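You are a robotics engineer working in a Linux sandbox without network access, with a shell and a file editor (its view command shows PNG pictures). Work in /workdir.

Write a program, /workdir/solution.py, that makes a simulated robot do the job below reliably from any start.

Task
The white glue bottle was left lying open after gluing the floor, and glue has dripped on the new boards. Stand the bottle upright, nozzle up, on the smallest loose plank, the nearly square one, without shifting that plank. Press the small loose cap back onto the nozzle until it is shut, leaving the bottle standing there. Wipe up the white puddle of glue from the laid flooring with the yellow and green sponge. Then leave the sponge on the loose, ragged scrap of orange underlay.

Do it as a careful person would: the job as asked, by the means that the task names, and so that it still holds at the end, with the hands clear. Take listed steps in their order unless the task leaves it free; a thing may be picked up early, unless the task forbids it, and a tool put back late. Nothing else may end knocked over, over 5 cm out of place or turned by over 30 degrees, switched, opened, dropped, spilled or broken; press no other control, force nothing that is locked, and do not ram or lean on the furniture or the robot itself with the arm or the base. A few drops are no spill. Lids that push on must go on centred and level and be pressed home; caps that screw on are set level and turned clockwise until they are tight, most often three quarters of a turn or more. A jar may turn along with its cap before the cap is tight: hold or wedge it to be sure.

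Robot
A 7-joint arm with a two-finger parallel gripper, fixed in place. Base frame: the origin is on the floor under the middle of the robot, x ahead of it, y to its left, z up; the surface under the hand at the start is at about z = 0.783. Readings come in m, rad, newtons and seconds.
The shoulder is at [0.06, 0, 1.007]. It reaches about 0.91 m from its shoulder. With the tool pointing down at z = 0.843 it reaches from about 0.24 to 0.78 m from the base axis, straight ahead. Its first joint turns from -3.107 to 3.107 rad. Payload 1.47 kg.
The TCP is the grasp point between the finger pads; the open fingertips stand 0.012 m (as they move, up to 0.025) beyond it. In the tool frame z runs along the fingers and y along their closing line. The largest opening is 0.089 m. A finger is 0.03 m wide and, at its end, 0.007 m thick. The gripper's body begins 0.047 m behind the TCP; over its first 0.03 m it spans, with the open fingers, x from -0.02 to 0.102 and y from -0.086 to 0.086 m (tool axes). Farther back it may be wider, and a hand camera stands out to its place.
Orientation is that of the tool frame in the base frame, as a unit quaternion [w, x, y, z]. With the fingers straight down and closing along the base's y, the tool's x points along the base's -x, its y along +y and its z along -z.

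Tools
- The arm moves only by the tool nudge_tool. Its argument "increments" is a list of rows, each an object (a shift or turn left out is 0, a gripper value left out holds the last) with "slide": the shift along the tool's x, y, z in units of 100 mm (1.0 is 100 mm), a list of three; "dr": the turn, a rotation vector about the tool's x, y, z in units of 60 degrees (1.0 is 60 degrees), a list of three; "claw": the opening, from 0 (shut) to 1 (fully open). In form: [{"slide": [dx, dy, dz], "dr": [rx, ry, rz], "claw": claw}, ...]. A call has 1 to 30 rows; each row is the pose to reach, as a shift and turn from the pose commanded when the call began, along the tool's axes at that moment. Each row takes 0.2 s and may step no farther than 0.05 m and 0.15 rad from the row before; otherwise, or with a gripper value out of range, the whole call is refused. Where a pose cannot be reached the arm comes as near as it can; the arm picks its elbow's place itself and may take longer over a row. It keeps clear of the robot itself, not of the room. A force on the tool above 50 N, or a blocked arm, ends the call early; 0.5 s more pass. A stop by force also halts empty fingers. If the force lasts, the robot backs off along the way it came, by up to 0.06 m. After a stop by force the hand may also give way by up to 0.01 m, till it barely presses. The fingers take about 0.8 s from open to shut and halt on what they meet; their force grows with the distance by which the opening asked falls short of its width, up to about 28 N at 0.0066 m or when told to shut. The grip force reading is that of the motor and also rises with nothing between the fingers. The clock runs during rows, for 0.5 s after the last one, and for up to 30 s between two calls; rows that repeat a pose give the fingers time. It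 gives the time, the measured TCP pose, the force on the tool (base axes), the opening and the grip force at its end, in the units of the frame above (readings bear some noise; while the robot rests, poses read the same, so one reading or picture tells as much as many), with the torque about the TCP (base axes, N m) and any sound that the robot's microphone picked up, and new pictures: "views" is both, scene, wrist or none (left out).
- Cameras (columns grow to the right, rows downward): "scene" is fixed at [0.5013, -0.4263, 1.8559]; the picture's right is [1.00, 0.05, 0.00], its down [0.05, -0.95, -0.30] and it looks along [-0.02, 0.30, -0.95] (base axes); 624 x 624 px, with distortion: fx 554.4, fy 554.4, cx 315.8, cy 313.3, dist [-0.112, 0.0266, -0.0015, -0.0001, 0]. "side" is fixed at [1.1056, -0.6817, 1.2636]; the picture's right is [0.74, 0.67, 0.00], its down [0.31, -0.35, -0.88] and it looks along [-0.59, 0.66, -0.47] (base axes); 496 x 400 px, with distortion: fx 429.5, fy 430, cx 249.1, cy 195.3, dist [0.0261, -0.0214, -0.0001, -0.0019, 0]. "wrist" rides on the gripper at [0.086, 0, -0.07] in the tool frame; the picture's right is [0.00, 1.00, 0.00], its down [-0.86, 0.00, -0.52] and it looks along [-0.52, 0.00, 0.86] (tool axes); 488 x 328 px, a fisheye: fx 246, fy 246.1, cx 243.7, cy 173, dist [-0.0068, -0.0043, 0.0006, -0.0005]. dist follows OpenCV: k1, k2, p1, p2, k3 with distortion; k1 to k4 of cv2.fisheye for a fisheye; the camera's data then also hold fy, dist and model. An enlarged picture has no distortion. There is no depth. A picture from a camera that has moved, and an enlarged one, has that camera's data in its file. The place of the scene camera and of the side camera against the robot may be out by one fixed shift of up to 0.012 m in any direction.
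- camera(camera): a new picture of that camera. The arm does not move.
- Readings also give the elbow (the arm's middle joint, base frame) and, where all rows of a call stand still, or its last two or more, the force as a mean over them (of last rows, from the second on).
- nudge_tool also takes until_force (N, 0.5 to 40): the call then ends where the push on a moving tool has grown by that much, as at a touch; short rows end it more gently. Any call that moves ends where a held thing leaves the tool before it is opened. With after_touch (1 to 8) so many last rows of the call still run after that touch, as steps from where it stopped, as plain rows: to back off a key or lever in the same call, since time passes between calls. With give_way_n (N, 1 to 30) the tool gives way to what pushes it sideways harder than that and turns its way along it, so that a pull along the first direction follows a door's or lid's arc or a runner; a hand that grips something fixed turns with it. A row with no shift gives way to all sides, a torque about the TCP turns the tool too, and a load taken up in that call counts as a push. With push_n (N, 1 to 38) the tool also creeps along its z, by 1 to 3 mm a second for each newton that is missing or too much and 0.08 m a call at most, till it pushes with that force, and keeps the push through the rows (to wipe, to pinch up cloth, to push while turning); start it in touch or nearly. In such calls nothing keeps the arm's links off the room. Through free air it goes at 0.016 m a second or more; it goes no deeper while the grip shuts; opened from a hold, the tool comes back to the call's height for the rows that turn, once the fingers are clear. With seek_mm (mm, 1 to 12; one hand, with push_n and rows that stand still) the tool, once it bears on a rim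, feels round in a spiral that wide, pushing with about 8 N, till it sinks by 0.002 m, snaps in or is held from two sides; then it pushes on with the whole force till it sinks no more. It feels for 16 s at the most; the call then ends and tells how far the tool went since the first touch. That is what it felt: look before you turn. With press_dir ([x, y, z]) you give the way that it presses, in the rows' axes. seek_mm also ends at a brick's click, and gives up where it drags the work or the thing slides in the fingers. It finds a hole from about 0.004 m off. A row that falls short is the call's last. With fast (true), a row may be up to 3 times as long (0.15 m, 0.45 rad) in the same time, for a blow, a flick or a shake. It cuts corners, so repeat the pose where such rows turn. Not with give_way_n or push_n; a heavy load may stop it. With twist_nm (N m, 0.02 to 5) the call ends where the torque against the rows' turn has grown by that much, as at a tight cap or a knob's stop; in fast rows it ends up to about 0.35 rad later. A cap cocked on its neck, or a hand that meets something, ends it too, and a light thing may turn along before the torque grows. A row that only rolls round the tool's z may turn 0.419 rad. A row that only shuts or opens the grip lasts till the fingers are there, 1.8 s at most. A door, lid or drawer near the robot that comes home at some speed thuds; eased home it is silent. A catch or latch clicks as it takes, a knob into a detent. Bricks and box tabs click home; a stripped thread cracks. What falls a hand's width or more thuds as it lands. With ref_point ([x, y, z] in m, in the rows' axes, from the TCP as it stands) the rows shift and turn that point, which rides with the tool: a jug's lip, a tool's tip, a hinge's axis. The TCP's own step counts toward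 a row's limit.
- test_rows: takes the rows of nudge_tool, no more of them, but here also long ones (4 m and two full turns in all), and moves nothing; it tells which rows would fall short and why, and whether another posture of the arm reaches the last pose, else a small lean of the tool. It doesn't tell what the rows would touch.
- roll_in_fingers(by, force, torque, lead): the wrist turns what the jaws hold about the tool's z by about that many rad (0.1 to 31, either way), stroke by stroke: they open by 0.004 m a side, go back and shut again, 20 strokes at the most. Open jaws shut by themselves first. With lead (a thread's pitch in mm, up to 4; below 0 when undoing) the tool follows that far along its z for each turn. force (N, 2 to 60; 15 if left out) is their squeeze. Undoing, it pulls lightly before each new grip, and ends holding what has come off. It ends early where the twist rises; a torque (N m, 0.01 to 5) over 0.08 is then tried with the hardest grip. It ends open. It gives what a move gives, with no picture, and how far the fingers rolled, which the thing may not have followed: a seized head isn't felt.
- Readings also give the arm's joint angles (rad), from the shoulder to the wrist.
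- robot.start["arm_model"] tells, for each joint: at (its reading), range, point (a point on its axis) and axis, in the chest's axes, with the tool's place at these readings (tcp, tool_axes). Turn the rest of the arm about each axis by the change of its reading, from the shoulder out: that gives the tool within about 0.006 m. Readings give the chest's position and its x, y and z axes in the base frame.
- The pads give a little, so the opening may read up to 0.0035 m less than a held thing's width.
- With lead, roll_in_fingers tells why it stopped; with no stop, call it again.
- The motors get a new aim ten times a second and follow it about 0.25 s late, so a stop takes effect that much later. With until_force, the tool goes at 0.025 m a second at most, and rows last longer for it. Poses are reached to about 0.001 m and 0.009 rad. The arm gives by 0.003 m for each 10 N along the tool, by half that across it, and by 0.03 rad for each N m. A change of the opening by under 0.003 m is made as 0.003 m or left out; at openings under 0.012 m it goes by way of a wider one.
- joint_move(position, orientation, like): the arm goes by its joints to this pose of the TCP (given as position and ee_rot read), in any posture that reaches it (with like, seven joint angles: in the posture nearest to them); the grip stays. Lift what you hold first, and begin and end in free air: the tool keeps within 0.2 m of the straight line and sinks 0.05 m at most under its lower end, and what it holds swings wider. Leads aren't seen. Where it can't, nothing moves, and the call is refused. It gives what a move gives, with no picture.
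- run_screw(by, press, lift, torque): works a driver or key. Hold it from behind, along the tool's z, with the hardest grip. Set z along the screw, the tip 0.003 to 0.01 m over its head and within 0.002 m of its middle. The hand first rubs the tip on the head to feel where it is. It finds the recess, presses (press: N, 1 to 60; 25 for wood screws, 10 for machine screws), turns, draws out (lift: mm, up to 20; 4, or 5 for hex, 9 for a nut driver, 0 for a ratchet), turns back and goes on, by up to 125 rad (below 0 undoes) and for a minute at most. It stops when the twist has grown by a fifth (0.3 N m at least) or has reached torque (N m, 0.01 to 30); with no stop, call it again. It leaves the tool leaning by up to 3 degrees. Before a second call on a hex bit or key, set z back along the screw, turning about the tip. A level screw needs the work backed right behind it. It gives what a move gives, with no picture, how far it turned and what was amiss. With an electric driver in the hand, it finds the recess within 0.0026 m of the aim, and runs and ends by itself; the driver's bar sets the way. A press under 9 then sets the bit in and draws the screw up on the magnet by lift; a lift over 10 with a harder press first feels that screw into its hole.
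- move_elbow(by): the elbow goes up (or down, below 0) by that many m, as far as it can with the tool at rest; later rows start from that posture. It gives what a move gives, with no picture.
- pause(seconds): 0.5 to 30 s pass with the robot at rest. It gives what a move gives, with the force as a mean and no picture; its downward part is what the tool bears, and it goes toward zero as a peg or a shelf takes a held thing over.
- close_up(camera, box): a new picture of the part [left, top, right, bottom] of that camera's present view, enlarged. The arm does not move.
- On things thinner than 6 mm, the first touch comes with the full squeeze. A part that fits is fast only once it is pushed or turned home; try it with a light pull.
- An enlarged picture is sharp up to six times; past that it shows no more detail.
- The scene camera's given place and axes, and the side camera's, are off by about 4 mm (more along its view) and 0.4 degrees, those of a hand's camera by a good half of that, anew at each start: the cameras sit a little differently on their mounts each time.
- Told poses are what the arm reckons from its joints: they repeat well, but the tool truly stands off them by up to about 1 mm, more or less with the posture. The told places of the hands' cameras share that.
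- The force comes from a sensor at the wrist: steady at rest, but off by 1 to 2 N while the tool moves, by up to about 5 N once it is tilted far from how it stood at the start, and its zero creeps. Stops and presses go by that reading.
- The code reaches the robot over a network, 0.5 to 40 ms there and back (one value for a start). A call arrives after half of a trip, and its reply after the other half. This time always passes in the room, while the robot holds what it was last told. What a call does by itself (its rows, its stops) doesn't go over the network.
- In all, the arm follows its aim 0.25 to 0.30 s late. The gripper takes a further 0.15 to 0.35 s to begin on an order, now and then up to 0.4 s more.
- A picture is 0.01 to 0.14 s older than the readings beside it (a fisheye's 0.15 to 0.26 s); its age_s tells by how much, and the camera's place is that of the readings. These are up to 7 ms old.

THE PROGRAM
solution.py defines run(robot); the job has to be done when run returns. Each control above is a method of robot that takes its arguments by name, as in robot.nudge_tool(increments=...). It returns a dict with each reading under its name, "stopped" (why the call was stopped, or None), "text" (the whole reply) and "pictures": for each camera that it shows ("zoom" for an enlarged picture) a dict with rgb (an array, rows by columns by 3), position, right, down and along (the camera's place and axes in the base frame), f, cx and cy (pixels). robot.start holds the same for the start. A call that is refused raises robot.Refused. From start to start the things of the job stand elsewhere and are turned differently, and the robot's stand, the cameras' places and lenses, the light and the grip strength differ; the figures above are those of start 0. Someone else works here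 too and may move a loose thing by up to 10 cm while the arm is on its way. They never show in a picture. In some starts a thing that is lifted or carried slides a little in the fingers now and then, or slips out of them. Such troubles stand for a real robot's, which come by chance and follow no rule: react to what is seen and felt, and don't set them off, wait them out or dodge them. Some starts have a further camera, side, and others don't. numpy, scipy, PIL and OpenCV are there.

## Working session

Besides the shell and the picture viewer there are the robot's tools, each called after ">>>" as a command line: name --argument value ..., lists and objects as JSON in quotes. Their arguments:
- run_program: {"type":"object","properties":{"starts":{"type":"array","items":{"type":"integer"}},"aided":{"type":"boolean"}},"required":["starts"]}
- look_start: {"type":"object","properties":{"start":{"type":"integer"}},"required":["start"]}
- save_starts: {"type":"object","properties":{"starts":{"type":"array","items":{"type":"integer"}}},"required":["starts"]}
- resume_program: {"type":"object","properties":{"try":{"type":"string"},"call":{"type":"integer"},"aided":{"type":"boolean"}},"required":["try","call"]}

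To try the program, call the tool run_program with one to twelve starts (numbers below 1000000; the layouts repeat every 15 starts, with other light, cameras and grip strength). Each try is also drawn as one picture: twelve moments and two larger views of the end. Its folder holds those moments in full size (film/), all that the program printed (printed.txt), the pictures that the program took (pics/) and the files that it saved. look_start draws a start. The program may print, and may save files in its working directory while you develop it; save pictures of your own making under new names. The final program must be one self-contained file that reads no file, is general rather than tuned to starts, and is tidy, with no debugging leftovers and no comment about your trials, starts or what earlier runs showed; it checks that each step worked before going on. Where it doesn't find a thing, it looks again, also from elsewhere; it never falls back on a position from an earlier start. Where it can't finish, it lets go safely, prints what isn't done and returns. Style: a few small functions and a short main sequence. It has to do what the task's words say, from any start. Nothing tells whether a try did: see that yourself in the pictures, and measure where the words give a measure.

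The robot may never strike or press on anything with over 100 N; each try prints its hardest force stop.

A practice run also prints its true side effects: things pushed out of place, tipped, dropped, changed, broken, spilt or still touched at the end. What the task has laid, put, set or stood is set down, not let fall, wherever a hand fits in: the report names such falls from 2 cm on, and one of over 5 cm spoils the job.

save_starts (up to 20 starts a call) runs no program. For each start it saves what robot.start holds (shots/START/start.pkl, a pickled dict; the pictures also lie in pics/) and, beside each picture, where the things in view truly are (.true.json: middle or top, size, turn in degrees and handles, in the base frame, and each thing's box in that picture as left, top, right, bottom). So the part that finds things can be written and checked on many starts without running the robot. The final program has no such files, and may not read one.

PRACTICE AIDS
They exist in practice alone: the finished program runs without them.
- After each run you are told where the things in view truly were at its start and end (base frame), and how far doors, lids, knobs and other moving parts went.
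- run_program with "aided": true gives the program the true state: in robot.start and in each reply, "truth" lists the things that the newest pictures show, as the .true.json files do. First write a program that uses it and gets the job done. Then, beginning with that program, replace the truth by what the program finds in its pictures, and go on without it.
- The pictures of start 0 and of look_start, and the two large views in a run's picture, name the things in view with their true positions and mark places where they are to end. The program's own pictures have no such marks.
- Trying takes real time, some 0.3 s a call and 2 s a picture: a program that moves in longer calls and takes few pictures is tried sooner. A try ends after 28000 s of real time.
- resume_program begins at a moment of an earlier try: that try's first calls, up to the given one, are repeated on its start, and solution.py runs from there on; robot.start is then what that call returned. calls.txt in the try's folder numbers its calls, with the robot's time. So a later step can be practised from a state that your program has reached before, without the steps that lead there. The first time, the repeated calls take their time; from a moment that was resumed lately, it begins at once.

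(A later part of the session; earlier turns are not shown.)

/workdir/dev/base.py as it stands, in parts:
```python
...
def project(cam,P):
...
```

>>> run_program --starts '[0]' --aided true

```text
start 0: the program ran to its end; ended at 10 s after 16 calls; force stops 0; side effects: sponge was laid on the spill, not wiped over it; picture: runs/002_start0/film.png
truly, at the start (base frame, m): floor glue bottle middle [0.7, 0.178, 0.813], turned -73.0 degrees; short plank middle [0.328, 0.137, 0.79], turned 0.0 degrees; sponge middle [0.258, -0.026, 0.814]; underlay scrap middle [0.645, -0.337, 0.799], turned -2.0 degrees; full plank middle [0.655, 0.392, 0.82], turned -82.0 degrees; full plank middle [0.651, 0.383, 0.805], turned -83.0 degrees; full plank middle [0.647, 0.374, 0.79], turned -84.0 degrees; nozzle cap middle [0.53, 0.0, 0.796], turned -90.0 degrees
truly, at the end (base frame, m): floor glue bottle middle [0.7, 0.178, 0.813], turned -73.0 degrees; short plank middle [0.328, 0.137, 0.79], turned 0.0 degrees; sponge middle [0.258, -0.026, 0.814]; underlay scrap middle [0.645, -0.337, 0.799], turned -2.0 degrees; nozzle cap middle [0.53, 0.0, 0.796], turned -90.0 degrees
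re)', 'would fall short': 'row 1 (row 1: the arm is stretched; short by 0.102 m and 0.0 rad; no clear posture reaches the last pose from here)', 'truth': [{'name': 'floor glue bottle', 'centre': [0.7, 0.178, 0.813], 'size': [0.061, 0.061, 0.238], 'yaw': -73.0, 'tilt': 90, 'foot_top_z': [0.778, 0.848]}, {'name': 'short plank', 'centre': [0.328, 0.137, 0.79], 'size': [0.155, 0.117, 0.015], 'yaw': 0.0, 'tilt': 0, 'foot_top_z': [0.783, 0.798]}, {'name': 'sponge', 'centre': [0.258, -0.026, 0.814], 'corners': [[0.309, -0.043, 0.801], [0.254, 0.028, 0.801], [0.207, -0.01, 0.815], [0.262, -0.08, 0.827]], 'top_z': 0.83}, {'name': 'underlay scrap', 'centre': [0.645, -0.337, 0.799], 'size': [0.229, 0.195, 0.003], 'yaw': -2.0, 'tilt': 0, 'foot_top_z': [0.798, 0.801]}, {'name': 'nozzle cap', 'centre': [0.53, 0.0, 0.796], 'size': [0.017, 0.017, 0.027], 'yaw': -90.0, 'tilt': 0, 'foot_top_z': [0.783, 0.81]}, {'name': 'full plank', 'centre': [0.647, 0.374, 0.79], 'size': [0.155, 0.92, 0.015], 'yaw': -84.0, 'tilt': 0, 'foot_top_z': [0.783, 0.798]}, {'name': 'full plank', 'centre': [0.651, 0.383, 0.805], 'size': [0.155, 0.92, 0.015], 'yaw': -83.0, 'tilt': 0, 'foot_top_z': [0.798, 0.813]}, {'name': 'claw hammer', 'centre': [1.009, 0.062, 0.797], 'size': [0.278, 0.141, 0.029], 'yaw': 155.0, 'tilt': 0, 'foot_top_z': [0.782, 0.812]}, {'name': 'full plank', 'centre': [0.655, 0.392, 0.82], 'size': [0.155, 0.92, 0.015], 'yaw': -82.0, 'tilt': 0, 'foot_top_z': [0.813, 0.828]}, {'name': 'cut plank', 'centre': [0.96, -0.072, 0.8], 'size': [0.155, 0.57, 0.015], 'yaw': -102.0, 'tilt': 8, 'foot_top_z': [0.782, 0.818]}], 'pictures': {}}
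clock: 7.5
position: [0.7204, 0.179, 0.9506]
ee_rot: [0.002, 0.001, 1.0, -0.002]
wrist_force: [0.1, -0.2, 0.2]
moment: [0.02, 0.0, 0.0]
opening: 0.0888
grasp_force: 0.1
joint angles: [3.032, -1.101, -1.991, 0.731, -0.962, 1.663, -2.592]
elbow: [0.3348, 0.0179, 1.1209]
joints allow a turn about the tool's z of: [5.585, -0.349]
chest position: [0.0002, 0.0, 1.007]
chest axes: [[1.0, 0.0001, 0.0], [-0.0001, 1.0, 0.0], [0.0, 0.0, 1.0]]
clock: 10.3
position: [0.4496, -0.15, 0.9495]
ee_rot: [0.001, -0.001, 1.0, 0.002]
wrist_force: [-0.1, -0.2, -0.2]
moment: [0.01, -0.01, 0.0]
opening: 0.0
grasp_force: 22.7
joint angles: [1.222, -0.927, -1.253, 2.187, -0.873, 1.426, -2.822]
elbow: [0.0299, -0.2281, 1.1961]
joints allow a turn about the tool's z of: [6.283, -0.349]
chest position: [0.0002, 0.0, 1.007]
chest axes: [[1.0, 0.0, 0.0], [0.0, 1.0, 0.0], [0.0, 0.0, 1.0]]
```

```bash
cd /workdir/runs/002_start0; ls . pics film; cat calls.txt | cut -c1-200; grep -v "truth\|^\[{" printed.txt | cut -c1-400 | head -90; grep -o "{'stopped.\{0,400\}" printed.txt
```

```text
.:
calls.txt
film
film.png
pics
printed.txt
solution.py

film:
00_0s.png
01_0s.png
02_5s.png
03_5s.png
04_5s.png
05_8s.png
06_8s.png
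07_10s.png
08_10s.png
09_10s.png
10_10s.png
11_10s.png

pics:
000_scene.json
000_scene.png
000_side.json
000_side.png
000_wrist.json
000_wrist.png
001_zoom.json
001_zoom.png
002_zoom.json
002_zoom.png
003_zoom.json
003_zoom.png
004_zoom.json
004_zoom.png
005_zoom.json
005_zoom.png
006_zoom.json
006_zoom.png
007_wrist.json
007_wrist.png
008_scene.json
008_scene.png
008_wrist.json
008_wrist.png
009_zoom.json
009_zoom.png
011_scene.json
011_scene.png
011_wrist.json
011_wrist.png
012_side.json
012_side.png
013_scene.json
013_scene.png
013_wrist.json
013_wrist.png
014_side.json
014_side.png
015_zoom.json
015_zoom.png
016_wrist.json
016_wrist.png
1 0.1 s close_up
2 0.1 s close_up
3 0.2 s close_up
4 0.2 s close_up
5 0.2 s close_up
6 0.3 s close_up
7 4.0 s nudge_tool
8 5.0 s nudge_tool
9 5.0 s close_up
10 5.0 s test_rows
11 7.5 s nudge_tool
12 7.6 s camera
13 10.3 s nudge_tool
14 10.4 s camera
15 10.4 s close_up
16 10.5 s camera
4.66 times; it has an f, cx and cy of its own
{'position': array([ 0.5013, -0.4263,  1.8559]), 'right': array([0.9986, 0.0532, 0.    ]), 'down': array([ 0.0508, -0.9533, -0.2976]), 'along': array([-0.0158,  0.2972, -0.9547]), 'f': 2583.3, 'cx': -196.9, 'cy': 881.9, 'age_s': 0.03, 'rgb': (624, 624, 3)}
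10.37 times; it has an f, cx and cy of its own
{'position': array([ 0.5013, -0.4263,  1.8559]), 'right': array([0.9986, 0.0532, 0.    ]), 'down': array([ 0.0508, -0.9533, -0.2976]), 'along': array([-0.0158,  0.2972, -0.9547]), 'f': 5750.7, 'cx': 60.5, 'cy': 772.2, 'age_s': 0.047, 'rgb': (624, 624, 3)}
6.81 times; it has an f, cx and cy of its own
{'position': array([ 0.5013, -0.4263,  1.8559]), 'right': array([0.9986, 0.0532, 0.    ]), 'down': array([ 0.0508, -0.9533, -0.2976]), 'along': array([-0.0158,  0.2972, -0.9547]), 'f': 3775.4, 'cx': 1065.6, 'cy': 602.5, 'age_s': 0.02, 'rgb': (624, 624, 3)}
3.04 times; it has an f, cx and cy of its own
{'position': array([ 1.1056, -0.6817,  1.2636]), 'right': array([0.7413, 0.6712, 0.    ]), 'down': array([ 0.3131, -0.3458, -0.8845]), 'along': array([-0.5937,  0.6557, -0.4665]), 'f': 1305.2, 'cx': -106.9, 'cy': 231.3, 'age_s': 0.038, 'rgb': (394, 496, 3)}
6.58 times; it has an f, cx and cy of its own
{'position': array([ 1.1056, -0.6817,  1.2636]), 'right': array([0.7413, 0.6712, 0.    ]), 'down': array([ 0.3131, -0.3458, -0.8845]), 'along': array([-0.5937,  0.6557, -0.4665]), 'f': 2827.0, 'cx': 162.8, 'cy': 205.5, 'age_s': 0.035, 'rgb': (394, 496, 3)}
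4.39 times; it has an f, cx and cy of its own
{'position': array([ 1.1056, -0.6817,  1.2636]), 'right': array([0.7413, 0.6712, 0.    ]), 'down': array([ 0.3131, -0.3458, -0.8845]), 'along': array([-0.5937,  0.6557, -0.4665]), 'f': 1885.5, 'cx': 559.0, 'cy': 356.0, 'age_s': 0.041, 'rgb': (394, 496, 3)}
clock: 4.0
position: [0.5297, 0.0005, 0.9157]
ee_rot: [-0.001, -0.001, 1.0, 0.001]
wrist_force: [0.0, 0.3, 0.0]
moment: [-0.02, -0.01, 0.0]
opening: 0.0888
grasp_force: 0.0
joint angles: [1.778, -0.806, -1.508, 2.063, -0.848, 1.279, -2.529]
elbow: [0.154, -0.1937, 1.212]
joints allow a turn about the tool's z of: [6.109, -0.698]
chest position: [0.0002, 0.0, 1.007]
chest axes: [[1.0, 0.0, 0.0], [0.0, 1.0, 0.0], [0.0, 0.0, 1.0]]
clock: 5.0
position: [0.53, -0.0, 0.8461]
ee_rot: [-0.001, 0.0, 1.0, 0.0]
wrist_force: [-0.2, 0.7, 0.1]
moment: [-0.08, -0.01, -0.01]
opening: 0.0888
grasp_force: 0.0
joint angles: [1.85, -0.867, -1.667, 2.131, -0.979, 1.154, -2.468]
elbow: [0.1731, -0.204, 1.1931]
joints allow a turn about the tool's z of: [6.109, -0.698]
chest position: [0.0002, 0.0, 1.007]
chest axes: [[1.0, 0.0, 0.0], [0.0, 1.0, 0.0], [0.0, 0.0, 1.0]]
3.01 times; it has an f, cx and cy of its own
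{'position': array([4.439e-01, 2.000e-04, 9.176e-01]), 'right': array([ 0.0012,  1.    , -0.001 ]), 'down': array([ 8.566e-01, -5.000e-04,  5.161e-01]), 'along': array([ 0.5161, -0.0015, -0.8566]), 'f': 740.1, 'cx': 239.4, 'cy': 202.6, 'age_s': 0.249, 'rgb': (488, 488, 3)}
clock: 7.5
position: [0.7204, 0.179, 0.9506]
ee_rot: [0.002, 0.001, 1.0, -0.002]
wrist_force: [0.1, -0.2, 0.2]
moment: [0.02, 0.0, 0.0]
opening: 0.0888
grasp_force: 0.1
joint angles: [3.032, -1.101, -1.991, 0.731, -0.962, 1.663, -2.592]
elbow: [0.3348, 0.0179, 1.1209]
joints allow a turn about the tool's z of: [5.585, -0.349]
chest position: [0.0002, 0.0, 1.007]
chest axes: [[1.0, 0.0001, 0.0], [-0.0001, 1.0, 0.0], [0.0, 0.0, 1.0]]
clock: 10.3
position: [0.4496, -0.15, 0.9495]
ee_rot: [0.001, -0.001, 1.0, 0.002]
wrist_force: [-0.1, -0.2, -0.2]
moment: [0.01, -0.01, 0.0]
opening: 0.0
grasp_force: 22.7
joint angles: [1.222, -0.927, -1.253, 2.187, -0.873, 1.426, -2.822]
elbow: [0.0299, -0.2281, 1.1961]
joints allow a turn about the tool's z of: [6.283, -0.349]
chest position: [0.0002, 0.0, 1.007]
chest axes: [[1.0, 0.0, 0.0], [0.0, 1.0, 0.0], [0.0, 0.0, 1.0]]
{'stopped': None, 'text': 'would fall short: row 1 (row 1: the arm is stretched; short by 0.102 m and 0.0 rad; no clear posture reaches the last pose from here)', 'would fall short': 'row 1 (row 1: the arm is stretched; short by 0.102 m and 0.0 rad; no clear posture reaches the last pose from here)', 'truth': [{'name': 'floor glue bottle', 'centre': [0.7, 0.178, 0.813], 'size': [0.061, 0.061, 0.238], 'yaw'
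```

View /workdir/runs/002_start0/film.png

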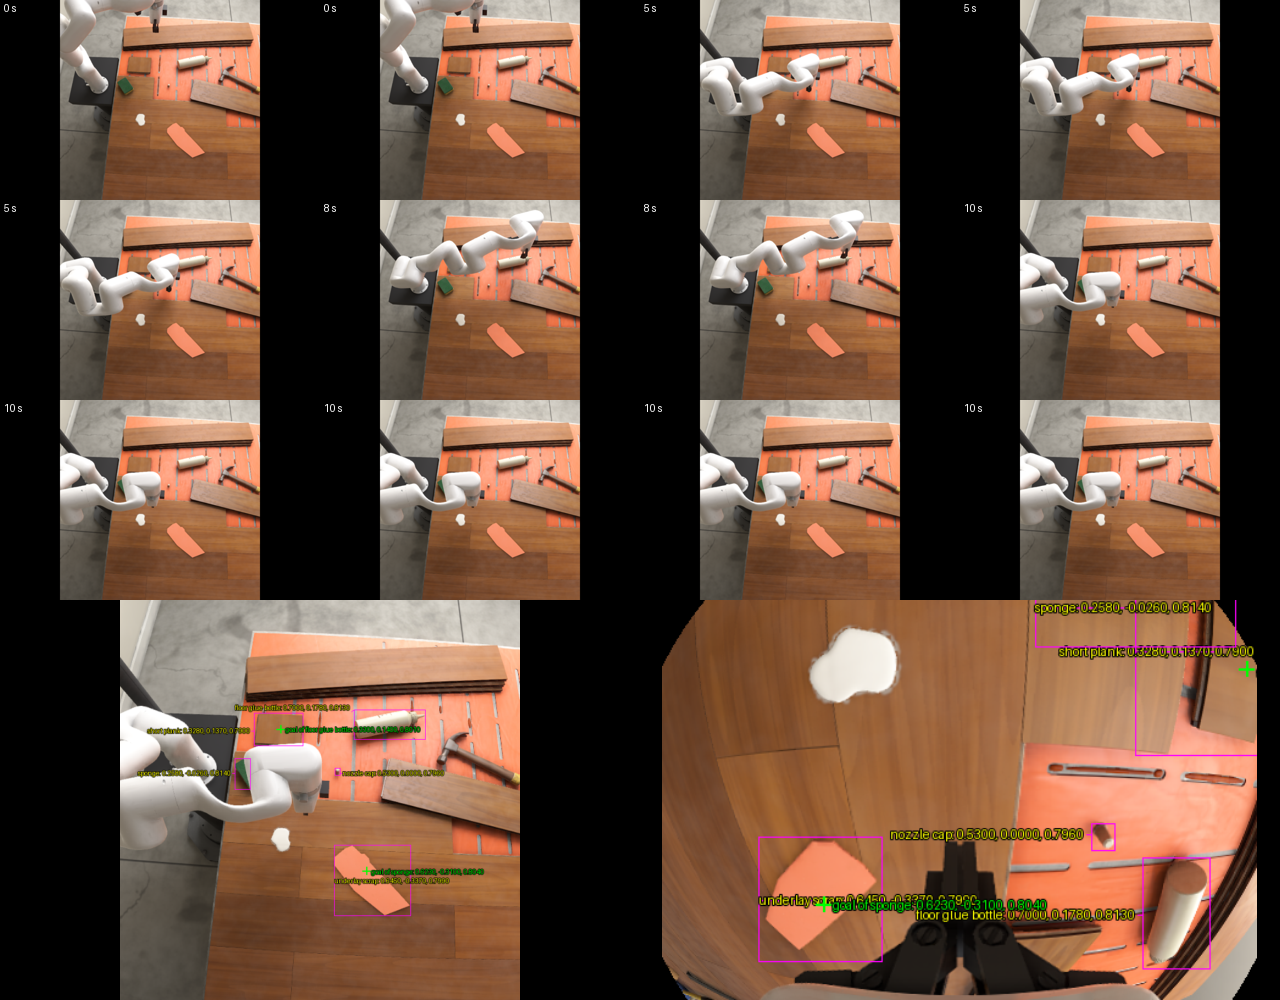

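```bash
cd /workdir; cat > dev/mont.py <<'EOF'
import sys,cv2,numpy as np
def mont(ims,out,cols=3,h=420,labels=None):
    o=[]
    for i,im in enumerate(ims):
        if isinstance(im,str):
            lab=im.split('/')[-1][:-4]; im=cv2.imread(im)
        else: lab=labels[i] if labels else str(i)
        im=cv2.resize(im,None,fx=h/im.shape[0],fy=h/im.shape[0],interpolation=cv2.INTER_AREA if im.shape[0]>h else cv2.INTER_CUBIC)
        cv2.putText(im,lab,(4,14),0,0.45,(0,255,0),1); o.append(im)
    rows=[np.hstack(o[i:i+cols]) for i in range(0,len(o),cols)]
    W=max(r.shape[1] for r in rows)
    cv2.imwrite(out,np.vstack([np.pad(r,((0,0),(0,W-r.shape[1]),(0,0))) for r in rows]))
if __name__=='__main__':
    mont(sys.argv[4:],sys.argv[1],int(sys.argv[2]),int(sys.argv[3]))
EOF
P=runs/002_start0/pics; python3 dev/mont.py /tmp/a.png 3 400 $P/00[1-6]_zoom.png $P/008_wrist.png $P/009_zoom.png $P/015_zoom.png
```

```text
(no output)
```

View /tmp/a.png

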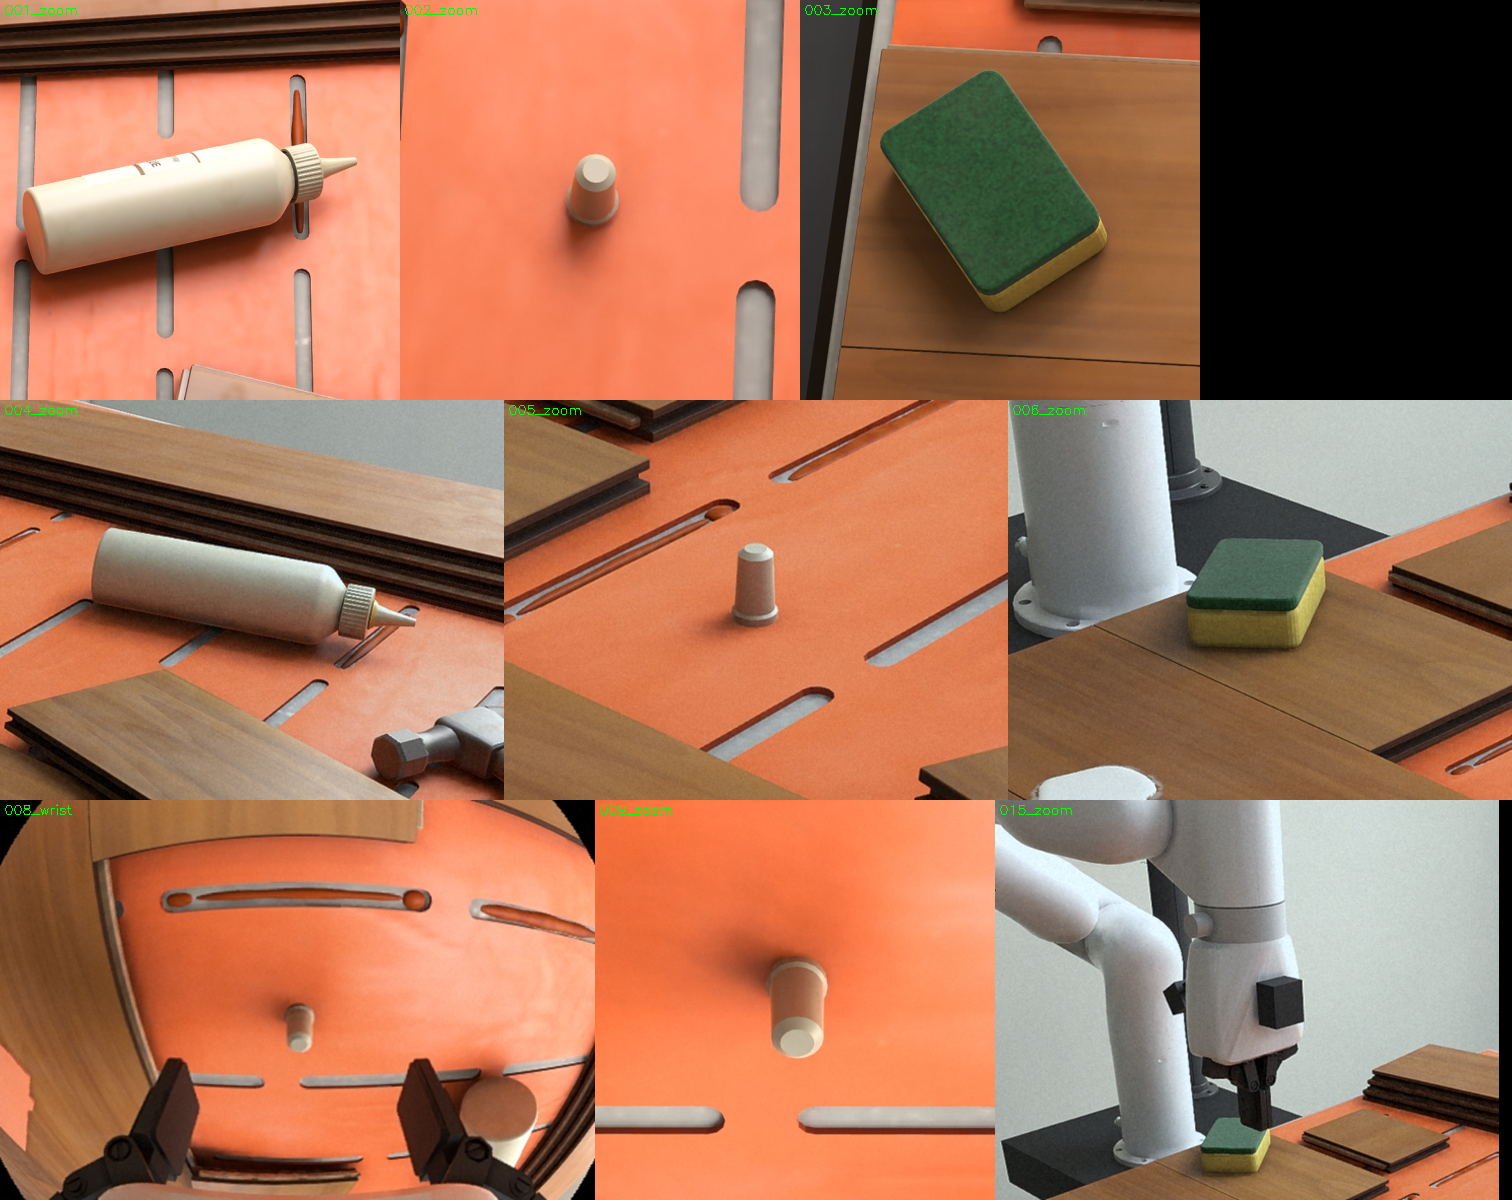

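```bash
cd /workdir; cat > dev/util.py <<'EOF'
import json,cv2,numpy as np,pickle,sys
sys.path.insert(0,'/workdir/dev')
from base import project
from mont import mont
def load(path):
    path=path.replace('.png','')
    c=json.load(open(path+'.json'))
    c={k:(np.array(v) if isinstance(v,list) else v) for k,v in c.items()}
    c['rgb']=cv2.imread(path+'.png')[:,:,::-1].copy()
    return c
def shot(s): return pickle.load(open(f'/workdir/shots/{s}/start.pkl','rb'))
def truth(s):
    T={}
    import os
    for c in ['scene','wrist','side']:
        f=f'/workdir/shots/{s}/pics/000_{c}.true.json'
        if os.path.exists(f):
            for t in json.load(open(f))['things']: T.setdefault(t['name'],t)
    return T
EOF
cat > /tmp/t.py <<'EOF'
import sys; sys.path.insert(0,'/workdir/dev')
from util import *
def rect(cam,o,u,s0,s1,w,res):
    v=np.cross(u,o-cam['position']); v/=np.linalg.norm(v)
    S,W=np.meshgrid(np.arange(s0,s1,res),np.arange(-w,w,res))
    uv=project(cam,o+S[...,None]*u+W[...,None]*v).astype(np.float32)
    im=cv2.remap(cam['rgb'][:,:,::-1].copy(),uv[...,0],uv[...,1],cv2.INTER_CUBIC)
    for s in np.arange(np.ceil(s0*100)/100,s1,0.01):
        x=int(round((s-s0)/res)); cv2.line(im,(x,0),(x,12),(0,255,0),1); cv2.putText(im,f'{s*1000:.0f}',(x-10,24),0,0.35,(255,0,0),1)
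    for t in np.arange(-0.04,0.041,0.01):
        y=int(round((t+w)/res)); cv2.line(im,(0,y),(12,y),(0,255,0),1)
    return im
P='/workdir/runs/002_start0/pics/'
u=np.array([np.cos(np.radians(17)),np.sin(np.radians(17)),0]); o=np.array([0.7,0.178,0.813])-0.119*u
a=rect(load(P+'001_zoom'),o,u,-0.02,0.26,0.045,0.0002)
b=rect(load(P+'004_zoom'),o,u,-0.02,0.26,0.045,0.0002)
cv2.imwrite('/tmp/a.png',np.vstack([a,b]))
EOF
python3 /tmp/t.py
```

```text
(no output)
```

View /tmp/a.png

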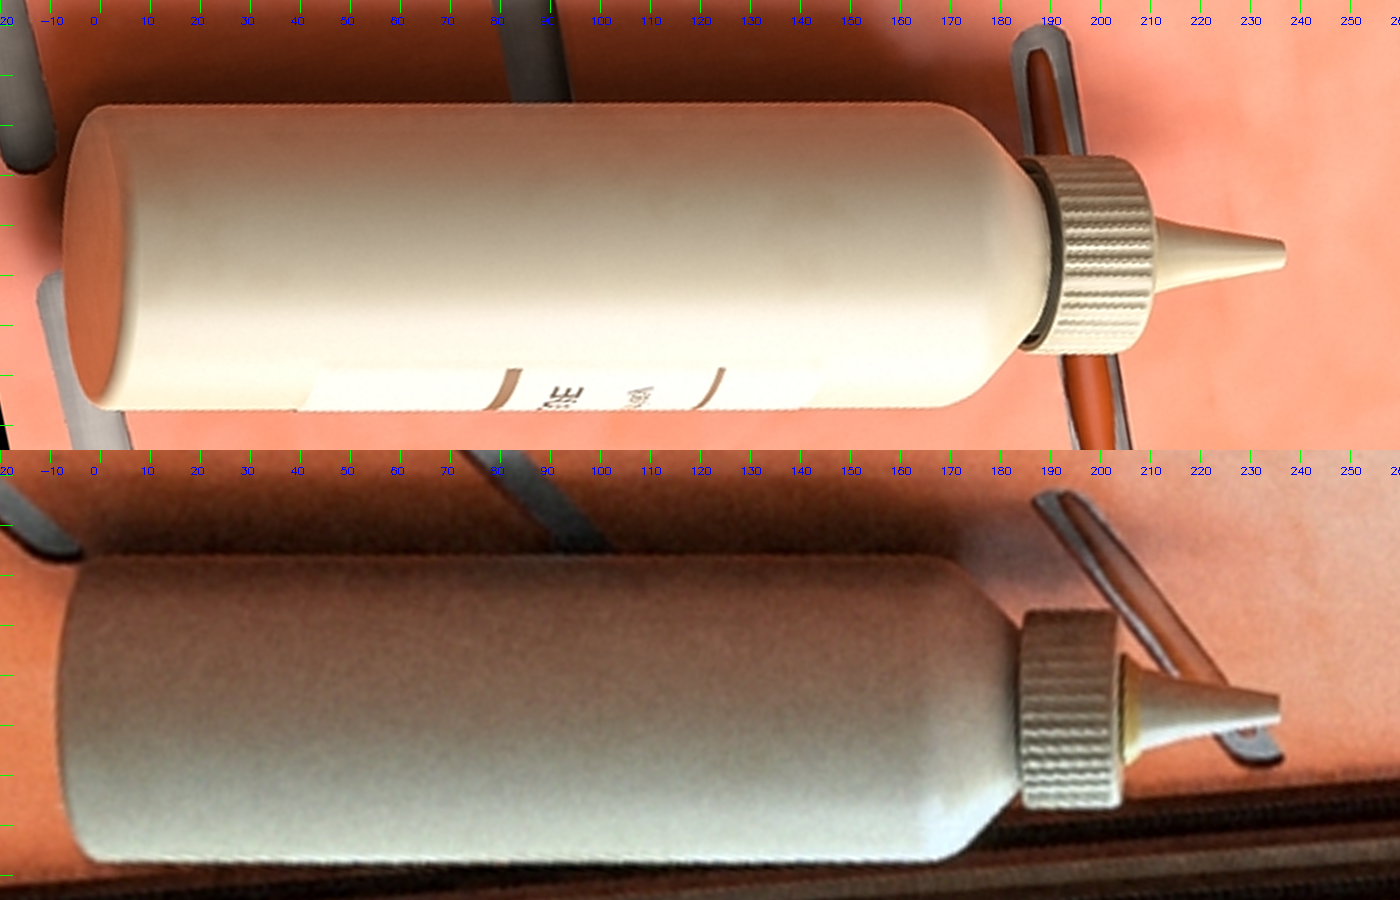

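```bash
cd /workdir; cat > dev/kin.py <<'EOF'
import numpy as np
from scipy.spatial.transform import Rotation as Rot
class Kin:
    def __init__(s,start):
        m=start['arm_model']
        s.at=np.array(m['at']); s.rng=np.array(m['range']); s.axis=np.array(m['axis']); s.axis/=np.linalg.norm(s.axis,axis=1)[:,None]
        s.chest=np.array(start['chest position'])
        s.point=np.array(m['point'])+s.chest; s.tcp=np.array(m['tcp'])+s.chest; s.R=np.array(m['tool_axes']).T
    def fk(s,q):
        R=np.eye(3); t=np.zeros(3); pts=[]; ax=[]
        turns=Rot.from_rotvec(s.axis*(np.asarray(q)-s.at)[:,None]).as_matrix()
        for p,a,T in zip(s.point,s.axis,turns):
            pts.append(R@p+t); ax.append(R@a)
            t=t+R@(p-T@p); R=R@T
        return R@s.tcp+t,R@s.R,np.array(pts),np.array(ax)
    def ik(s,p,R,q0,rest=None,it=60):
        q=np.array(q0,float); rest=q.copy() if rest is None else rest
        for i in range(it):
            P,Q,pts,ax=s.fk(q)
            e=np.r_[p-P,0.3*Rot.from_matrix(R@Q.T).as_rotvec()]
            J=np.vstack([np.cross(ax,P-pts).T,0.3*ax.T])
            Ji=J.T@np.linalg.inv(J@J.T+1e-4*np.eye(6))
            dq=Ji@e+(np.eye(7)-Ji@J)@(rest-q)*(0.3 if i<it-15 else 0)
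            q=np.clip(q+dq*min(1,0.4/(abs(dq).max()+1e-9)),s.rng[:,0]+0.1,s.rng[:,1]-0.1)
        return q,np.linalg.norm(e)
EOF
cat > /tmp/t.py <<'EOF'
import sys; sys.path.insert(0,'/workdir/dev')
from util import *
from kin import *
from base import down
np.set_printoptions(precision=3,suppress=True,linewidth=150)
K=Kin(shot(0))
print(K.fk([3.032, -1.101, -1.991, 0.731, -0.962, 1.663, -2.592]))
print(K.fk(np.zeros(7)))
def tool(head,pitch,camup):
    # tool z heading, pitched below horizontal
    z=np.array([np.cos(head)*np.cos(pitch),np.sin(head)*np.cos(pitch),-np.sin(pitch)])
    y=np.array([np.sin(head),-np.cos(head),0])*(1 if camup else -1)
    return np.column_stack([np.cross(y,z),y,z])
for P in [(0.328,0.037),(0.378,0.387)]:
  p=np.array([*P,0.91]); az=np.arctan2(p[1],p[0]-0.06)
  for pitch in [0,25]:
    for rel in [-180,-135,-90,-60,-30,0,30,60,90,135]:
        R=tool(az+np.radians(rel),np.radians(pitch),True)
        best=None
        for j5 in [-2.5,-1.2,0,1.2,2.5]:
          for j7 in [-2,0,2]:
            q0=np.array([az,0,0,1.8,j5,1.2,j7])
            q,e=K.ik(p,R,q0,rest=np.array([az,0,0,1.8,0,1.2,0]))
            c=e*100+abs(q[2])+0.3*abs(q[4])+0.1*abs(q[6])+(q[5]<0)*3
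            if best is None or c<best[0]: best=(c,q,e)
        _,_,pts,_=K.fk(best[1])
        print(P,pitch,rel,best[1],round(best[2],4),pts[5],R[2,0].round(2))
EOF
python3 /tmp/t.py
```

```text
(array([0.721, 0.179, 0.951]), array([[-1.   ,  0.001,  0.004],
       [ 0.001,  1.   , -0.003],
       [-0.004, -0.003, -1.   ]]), array([[ 0.06 ,  0.   ,  1.007],
       [ 0.06 ,  0.   ,  1.007],
       [ 0.32 , -0.029,  1.14 ],
       [ 0.335,  0.018,  1.121],
       [ 0.655,  0.14 ,  1.197],
       [ 0.655,  0.14 ,  1.197],
       [ 0.72 ,  0.179,  1.101]]), array([[ 0.   ,  0.   ,  1.   ],
       [-0.109, -0.994,  0.   ],
       [ 0.886, -0.098,  0.453],
       [-0.366,  0.451,  0.814],
       [ 0.849,  0.52 ,  0.094],
       [-0.522,  0.853, -0.005],
       [ 0.004, -0.003, -1.   ]]))
(array([-0.041, -0.   ,  1.889]), array([[-1.,  0.,  0.],
       [-0., -1., -0.],
       [ 0., -0.,  1.]]), array([[ 0.06 ,  0.   ,  1.007],
       [ 0.06 ,  0.   ,  1.007],
       [ 0.06 , -0.   ,  1.3  ],
       [ 0.113, -0.   ,  1.3  ],
       [ 0.035,  0.   ,  1.642],
       [ 0.035,  0.   ,  1.642],
       [-0.041, -0.   ,  1.739]]), array([[ 0.,  0.,  1.],
       [ 0.,  1.,  0.],
       [ 0., -0.,  1.],
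       [-0.,  1.,  0.],
       [ 0., -0.,  1.],
       [-0.,  1.,  0.],
       [ 0., -0.,  1.]]))
(0.328, 0.037) 0 -180 [-0.634  1.049  0.949  1.684 -0.162  2.346 -2.467] 0.0 [0.579 0.024 0.969] 1.0
(0.328, 0.037) 0 -135 [ 1.093  0.702 -0.598  1.95  -0.32   2.016  2.611] 0.0 [0.446 0.257 0.976] 1.0
(0.328, 0.037) 0 -90 [ 0.898  0.329  0.022  2.408 -0.833  1.856  2.851] 0.0 [0.273 0.278 0.983] 1.0
(0.328, 0.037) 0 -60 [ 0.731  0.099  0.402  2.782 -1.123  1.725  2.919] 0.0 [0.163 0.222 0.984] 1.0
(0.328, 0.037) 0 -30 [ 1.509  0.859 -0.09   3.01   1.729 -1.346  0.698] 0.0 [0.081 0.085 0.852] 1.0
(0.328, 0.037) 0 0 [ 0.127 -1.48   2.954  3.034  2.954 -0.2    0.057] 0.0383 [0.08  0.034 0.841] 1.0
(0.328, 0.037) 0 30 [-1.236  0.859  0.089  3.011 -1.729 -1.345 -0.699] 0.0 [ 0.103 -0.076  0.852] 1.0
(0.328, 0.037) 0 60 [-0.456  0.099 -0.403  2.783  1.122  1.725 -2.919] 0.0 [ 0.219 -0.185  0.984] 1.0
(0.328, 0.037) 0 90 [-0.623  0.329 -0.022  2.409  0.833  1.856 -2.851] 0.0 [ 0.34  -0.21   0.983] 1.0
(0.328, 0.037) 0 135 [-0.819  0.702  0.598  1.951  0.319  2.016 -2.611] 0.0 [ 0.501 -0.143  0.976] 1.0
(0.328, 0.037) 25 -180 [ 0.653  0.445 -0.572  1.934  0.098  1.968  2.954] 0.0024 [0.516 0.077 1.082] 0.91
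(0.328, 0.037) 25 -135 [ 0.645  0.269 -0.145  2.119 -0.371  1.824  2.822] 0.0 [0.426 0.205 1.08 ] 0.91
(0.328, 0.037) 25 -90 [ 0.417 -0.056  0.411  2.549 -0.761  1.567  2.647] 0.0 [0.266 0.226 1.075] 0.91
(0.328, 0.037) 25 -60 [-0.15  -1.091  1.327  3.    -0.111  0.82   1.782] 0.0 [0.136 0.163 1.029] 0.91
(0.328, 0.037) 25 -30 [-0.324 -1.22   1.348  2.906 -2.91  -0.318 -1.993] 0.0 [0.159 0.181 1.043] 0.91
(0.328, 0.037) 25 0 [-2.954 -1.889 -1.705  3.059 -0.041  3.007 -1.687] 0.1454 [-0.015  0.145  1.   ] 0.91
(0.328, 0.037) 25 30 [ 0.598 -1.221 -1.349  2.906  2.909 -0.318  1.993] 0.0 [ 0.204 -0.147  1.043] 0.91
(0.328, 0.037) 25 60 [ 0.423 -1.091 -1.326  3.001  0.112  0.82  -1.782] 0.0 [ 0.177 -0.136  1.029] 0.91
(0.328, 0.037) 25 90 [-0.142 -0.056 -0.412  2.549  0.761  1.567 -2.647] 0.0 [ 0.319 -0.161  1.075] 0.91
(0.328, 0.037) 25 135 [-0.371  0.269  0.145  2.119  0.371  1.824 -2.823] 0.0 [ 0.468 -0.099  1.08 ] 0.91
(0.378, 0.387) 0 -180 [ 0.971  1.393 -0.336  0.46   0.057  2.833  2.821] 0.1071 [0.462 0.509 0.994] 1.0
(0.378, 0.387) 0 -135 [ 1.239  1.693 -1.131  0.07  -0.155  2.612  1.864] 0.0202 [0.266 0.601 0.929] 1.0
(0.378, 0.387) 0 -90 [ 1.77   0.822 -0.498  1.715 -0.944  1.649  2.4  ] 0.0 [0.155 0.504 0.966] 1.0
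(0.378, 0.387) 0 -60 [ 1.402  0.451 -0.004  2.22  -1.578  1.565  2.671] 0.0 [0.129 0.393 0.978] 1.0
(0.378, 0.387) 0 -30 [ 1.03   0.215  0.217  2.605 -2.242  1.4    2.858] 0.0 [0.154 0.28  0.983] 1.0
(0.378, 0.387) 0 0 [ 0.738  0.089  0.143  2.759 -2.954  1.261  2.954] 0.0766 [0.22  0.194 0.989] 1.0
(0.378, 0.387) 0 30 [ 0.736  0.215 -0.217  2.605  2.242  1.4   -2.859] 0.0 [0.317 0.147 0.983] 1.0
(0.378, 0.387) 0 60 [ 0.365  0.45   0.004  2.221  1.578  1.565 -2.671] 0.0 [0.432 0.144 0.978] 1.0
(0.378, 0.387) 0 90 [-0.003  0.821  0.497  1.716  0.945  1.649 -2.4  ] 0.0 [0.536 0.191 0.966] 1.0
(0.378, 0.387) 0 135 [ 0.526  1.692  1.129  0.072  0.157  2.611 -1.865] 0.0201 [0.61  0.319 0.93 ] 1.0
(0.378, 0.387) 25 -180 [ 0.767  1.141  0.309  0.687 -0.139  2.463 -2.923] 0.0538 [0.473 0.486 1.078] 0.91
(0.378, 0.387) 25 -135 [ 1.429  1.147 -0.652  0.844 -0.187  2.139  2.276] 0.0 [0.301 0.583 1.059] 0.91
(0.378, 0.387) 25 -90 [ 1.544  0.516 -0.29   1.821 -0.876  1.469  2.346] 0.0 [0.188 0.473 1.062] 0.91
(0.378, 0.387) 25 -60 [ 1.202  0.204  0.078  2.261 -1.39   1.169  2.398] 0.0 [0.172 0.369 1.065] 0.91
(0.378, 0.387) 25 -30 [ 0.989 -0.014  0.088  2.522 -2.038  0.73   2.52 ] 0.0 [0.209 0.276 1.07 ] 0.91
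(0.378, 0.387) 25 0 [-0.52  -1.336  1.589  2.646  2.653  0.871 -1.485] 0.0 [0.176 0.26  1.009] 0.91
(0.378, 0.387) 25 30 [ 0.777 -0.014 -0.087  2.523  2.038  0.73  -2.52 ] 0.0 [0.302 0.199 1.07 ] 0.91
(0.378, 0.387) 25 60 [ 0.565  0.203 -0.078  2.261  1.391  1.169 -2.398] 0.0 [0.4   0.182 1.065] 0.91
(0.378, 0.387) 25 90 [ 0.222  0.515  0.289  1.822  0.877  1.469 -2.346] 0.0 [0.499 0.217 1.063] 0.91
(0.378, 0.387) 25 135 [ 0.336  1.146  0.653  0.846  0.187  2.138 -2.276] 0.0 [0.585 0.349 1.059] 0.91
```

```bash
cd /workdir; cat > dev/exp1.py <<'EOF'
import numpy as np, cv2
from scipy.spatial.transform import Rotation as Rot
np.set_printoptions(precision=4,suppress=True,linewidth=170)
UP=np.array([0,0,1.])
def heading(a): return np.array([np.cos(a),np.sin(a),0.])
def frame(x,z): return np.column_stack([x,np.cross(z,x),z])
def down(yaw): return frame(heading(yaw),-UP)
def turn(v): return Rot.from_rotvec(v).as_matrix()
def project(cam,P):
    d=np.asarray(P,float)-cam['position']
    x,y,z=d@cam['right'],d@cam['down'],d@cam['along']
    k=cam.get('dist'); fy=cam.get('fy',cam['f'])
    if cam.get('model')=='fisheye':
        r=np.hypot(x,y)+1e-12; t=np.arctan2(r,z)
        td=t*(1+k[0]*t**2+k[1]*t**4+k[2]*t**6+k[3]*t**8)
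        a,b=x/r*td,y/r*td
    else:
        a,b=x/z,y/z
        if k is not None:
            r2=a*a+b*b; g=1+k[0]*r2+k[1]*r2**2+k[4]*r2**3
            a,b=a*g+2*k[2]*a*b+k[3]*(r2+2*a*a), b*g+k[2]*(r2+2*b*b)+2*k[3]*a*b
    return np.stack([cam['cx']+cam['f']*a,cam['cy']+fy*b],-1)
class Arm:
    def __init__(s,robot):
        s.robot=robot; s.last=robot.start; s.T={}
        m=robot.start['arm_model']
        s.at=np.array(m['at']); s.rng=np.array(m['range']); s.axis=np.array(m['axis']); s.axis/=np.linalg.norm(s.axis,axis=1)[:,None]
        s.chest=np.array(robot.start['chest position'])
        s.point=np.array(m['point'])+s.chest; s.tcp=np.array(m['tcp'])+s.chest; s.R0=np.array(m['tool_axes']).T
        s.note(robot.start)
    def note(s,r,tag=''):
        for t in r.get('truth',[]): s.T[t['name']]=t
        if 'position' in r:
            s.last=r
            print(tag,r['clock'],r['position'],'F',r['wrist_force'],'M',r['moment'],'op',r['opening'],r['grasp_force'],'q',r['joint angles'],r['stopped'],{k:v for k,v in r.items() if k not in ('stopped','text','clock','position','ee_rot','wrist_force','moment','opening','grasp_force','joint angles','elbow','chest position','chest axes','truth','pictures','arm_model',"joints allow a turn about the tool's z of")})
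        return r
    @property
    def p(s): return np.array(s.last['position'])
    @property
    def R(s):
        w,x,y,z=s.last['ee_rot']; return Rot.from_quat([x,y,z,w]).as_matrix()
    def fk(s,q):
        R=np.eye(3); t=np.zeros(3); pts=[]; ax=[]
        turns=Rot.from_rotvec(s.axis*(np.asarray(q)-s.at)[:,None]).as_matrix()
        for p,a,T in zip(s.point,s.axis,turns):
            pts.append(R@p+t); ax.append(R@a)
            t=t+R@(p-T@p); R=R@T
        return R@s.tcp+t,R@s.R0,np.array(pts),np.array(ax)
    def ik(s,p,R,q0=None,it=50):
        az=np.arctan2(p[1],p[0]-0.06)
        rest=np.array([az,0.3,0,1.8,0,1.3,0])
        if q0 is None:
            q0=rest.copy(); Q=s.fk(q0)[1]
            q0[6]=np.arctan2(R[:,0]@Q[:,1]-R[:,1]@Q[:,0],R[:,0]@Q[:,0]+R[:,1]@Q[:,1])
        q=np.array(q0,float); rest[6]=q[6]
        for i in range(it):
            P,Q,pts,ax=s.fk(q)
            e=np.r_[p-P,0.3*Rot.from_matrix(R@Q.T).as_rotvec()]
            J=np.vstack([np.cross(ax,P-pts).T,0.3*ax.T])
            Ji=J.T@np.linalg.inv(J@J.T+1e-4*np.eye(6))
            dq=Ji@e+(np.eye(7)-Ji@J)@(rest-q)*(0.3 if i<it-15 else 0)
            q=np.clip(q+dq*min(1,0.4/(abs(dq).max()+1e-9)),s.rng[:,0]+0.15,s.rng[:,1]-0.15)
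        return q,np.linalg.norm(e)
    def travel(s,p,R):
        q,e=s.ik(p,R); x,y,z,w=Rot.from_matrix(R).as_quat()
        print('ik',q,e)
        return s.note(s.robot.joint_move(position=list(p),orientation=[w,x,y,z],like=list(q)),'travel')
    def path(s,poses,claw=None,tag='path',**kw):
        for i in range(0,len(poses),30):
            p0,R0=s.p,s.R
            rows=[dict(slide=list(R0.T@(p-p0)*10),dr=list(Rot.from_matrix(R0.T@R).as_rotvec()/np.radians(60))) for p,R in poses[i:i+30]]
            if claw is not None:
                for r in rows: r['claw']=claw/0.089
            s.note(s.robot.nudge_tool(increments=rows,**kw),tag)
            if s.last['stopped']: break
        return s.last
    def go(s,p,R=None,step=0.035,turn_step=0.12,**kw):
        p0,R0=s.p,s.R; R=R0 if R is None else R
        rv=Rot.from_matrix(R@R0.T).as_rotvec()
        n=int(max(1,np.ceil(np.linalg.norm(p-p0)/step),np.ceil(np.linalg.norm(rv)/turn_step)))
        return s.path([(p0+(p-p0)*i/n,turn(rv*i/n)@R0) for i in range(1,n+1)],**kw)
    def grip(s,w,**kw):
        return s.note(s.robot.nudge_tool(increments=[dict(claw=w/0.089)],**kw),'grip')
    def zoom(s,cam,P,half):
        c=s.robot.start['pictures'][cam] if cam!='wrist' else s.note(s.robot.camera(camera='wrist'))['pictures']['wrist']
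        u,v=project(c,P); H,W=c['rgb'].shape[:2]
        u=np.clip(u,half,W-half); v=np.clip(v,half,H-half)
        return s.note(s.robot.close_up(camera=cam,box=[int(u-half),int(v-half),int(u+half),int(v+half)]))
    def see(s,name):
        s.note(s.robot.camera(camera='scene')); print(s.T[name]); return s.T[name]

def bottle(a):
    t=a.see('floor glue bottle'); u=heading(np.radians(t['yaw']+90))
    return np.array(t['centre'])-0.119*u,u
def grasp(b,u,s,tilt,sign=1):
    z=-np.cos(tilt)*UP-np.sin(tilt)*u*sign; x=-np.cos(tilt)*u*sign+np.sin(tilt)*UP
    return b+s*u-0.003*z,frame(x,z)
def stand(a):
    b,u=bottle(a)
    p,R=grasp(b,u,0.085,np.radians(10),-1)
    a.travel(p-0.1*R[:,2],R); a.go(p,R,views='wrist'); a.grip(0)
    a.go(p+0.025*UP,R,step=0.01); a.note(a.robot.pause(seconds=0.5),'weigh')
    T=turn(UP*np.radians(15))
    a.go(p+0.025*UP-0.12*u,T@R,step=0.02,views='both')
    a.go(a.p-0.04*UP,until_force=4,step=0.01); a.grip(0.089); a.go(a.p-0.12*a.R[:,2])
    b,u=bottle(a)
    p,R=grasp(b,u,0.12,np.radians(22))
    a.travel(p-0.1*R[:,2],R); a.go(p,R,views='both'); a.grip(0,views='wrist')
    a.go(p+0.05*UP,R,step=0.01); a.note(a.robot.pause(seconds=0.5),'weigh')
    goal=np.array(a.see('short plank')['centre'])+[0,0,0.008]
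    h=np.arctan2(goal[1],goal[0]-0.06)+np.radians(95); h0=np.arctan2(u[1],u[0])
    ax=np.cross(u,UP); p0=a.p; p1=goal+(0.12+0.025)*UP
    poses=[]
    for t in np.linspace(0,1,29)[1:]:
        Q=turn(UP*(h-h0)*t)@turn(ax*np.pi/2*t)@R
        P=p0+(p1-p0)*t; P[2]=0.825+0.12*np.sin(np.pi/2*t)+0.04*np.cos(np.pi/2*t)
        poses.append((P,Q))
    a.path(poses,views='both'); a.note(a.robot.camera(camera='side'))
    a.note(a.robot.pause(seconds=0.5),'weigh')
    a.see('floor glue bottle')
    a.go(a.p-0.04*UP,until_force=4,step=0.005,views='wrist');a.note(a.robot.pause(seconds=0.5),'weigh'); a.grip(0.089); a.go(a.p-0.1*a.R[:,2],views='both')
    a.go(a.p+0.15*UP)
    a.see('floor glue bottle')
def cap(a):
    c=np.array(a.see('nozzle cap')['centre'])
    R=down(np.arctan2(c[1],c[0]-0.06))
    a.travel(np.r_[c[:2],1.12],R)
    a.go(c+0.07*UP,R,claw=0.04,views='wrist'); a.zoom('wrist',c,40)
    a.go(c+0.022*UP,R,step=0.01); a.zoom('wrist',c,40); a.grip(0,views='wrist'); a.zoom('wrist',c,40)
    a.go(c+0.07*UP,R,step=0.01); a.see('nozzle cap'); a.zoom('wrist',a.p-0.022*UP,40); a.zoom('side',a.p,35)
    a.go(np.r_[c[:2],1.1],R)
    t=np.array(a.see('floor glue bottle')['centre']); t[2]=0.798+0.238
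    a.go(t+(0.0355+0.01)*UP,R,views='wrist'); a.zoom('wrist',t,40); a.zoom('side',t,35)
    for i in range(14):
        a.go(a.p-0.003*UP,R,until_force=15)
        if a.last['wrist_force'][2]>20: break
    a.zoom('wrist',t,40); a.zoom('side',t,35)
    a.grip(0.04); a.go(a.p+0.05*UP,R);a.zoom('wrist',t,40); a.zoom('side',t,35)
    a.see('nozzle cap'); a.see('floor glue bottle')
def run(robot):
    a=Arm(robot)
    stand(a); cap(a)
EOF
cp dev/exp1.py solution.py
```

```text
(no output)
```

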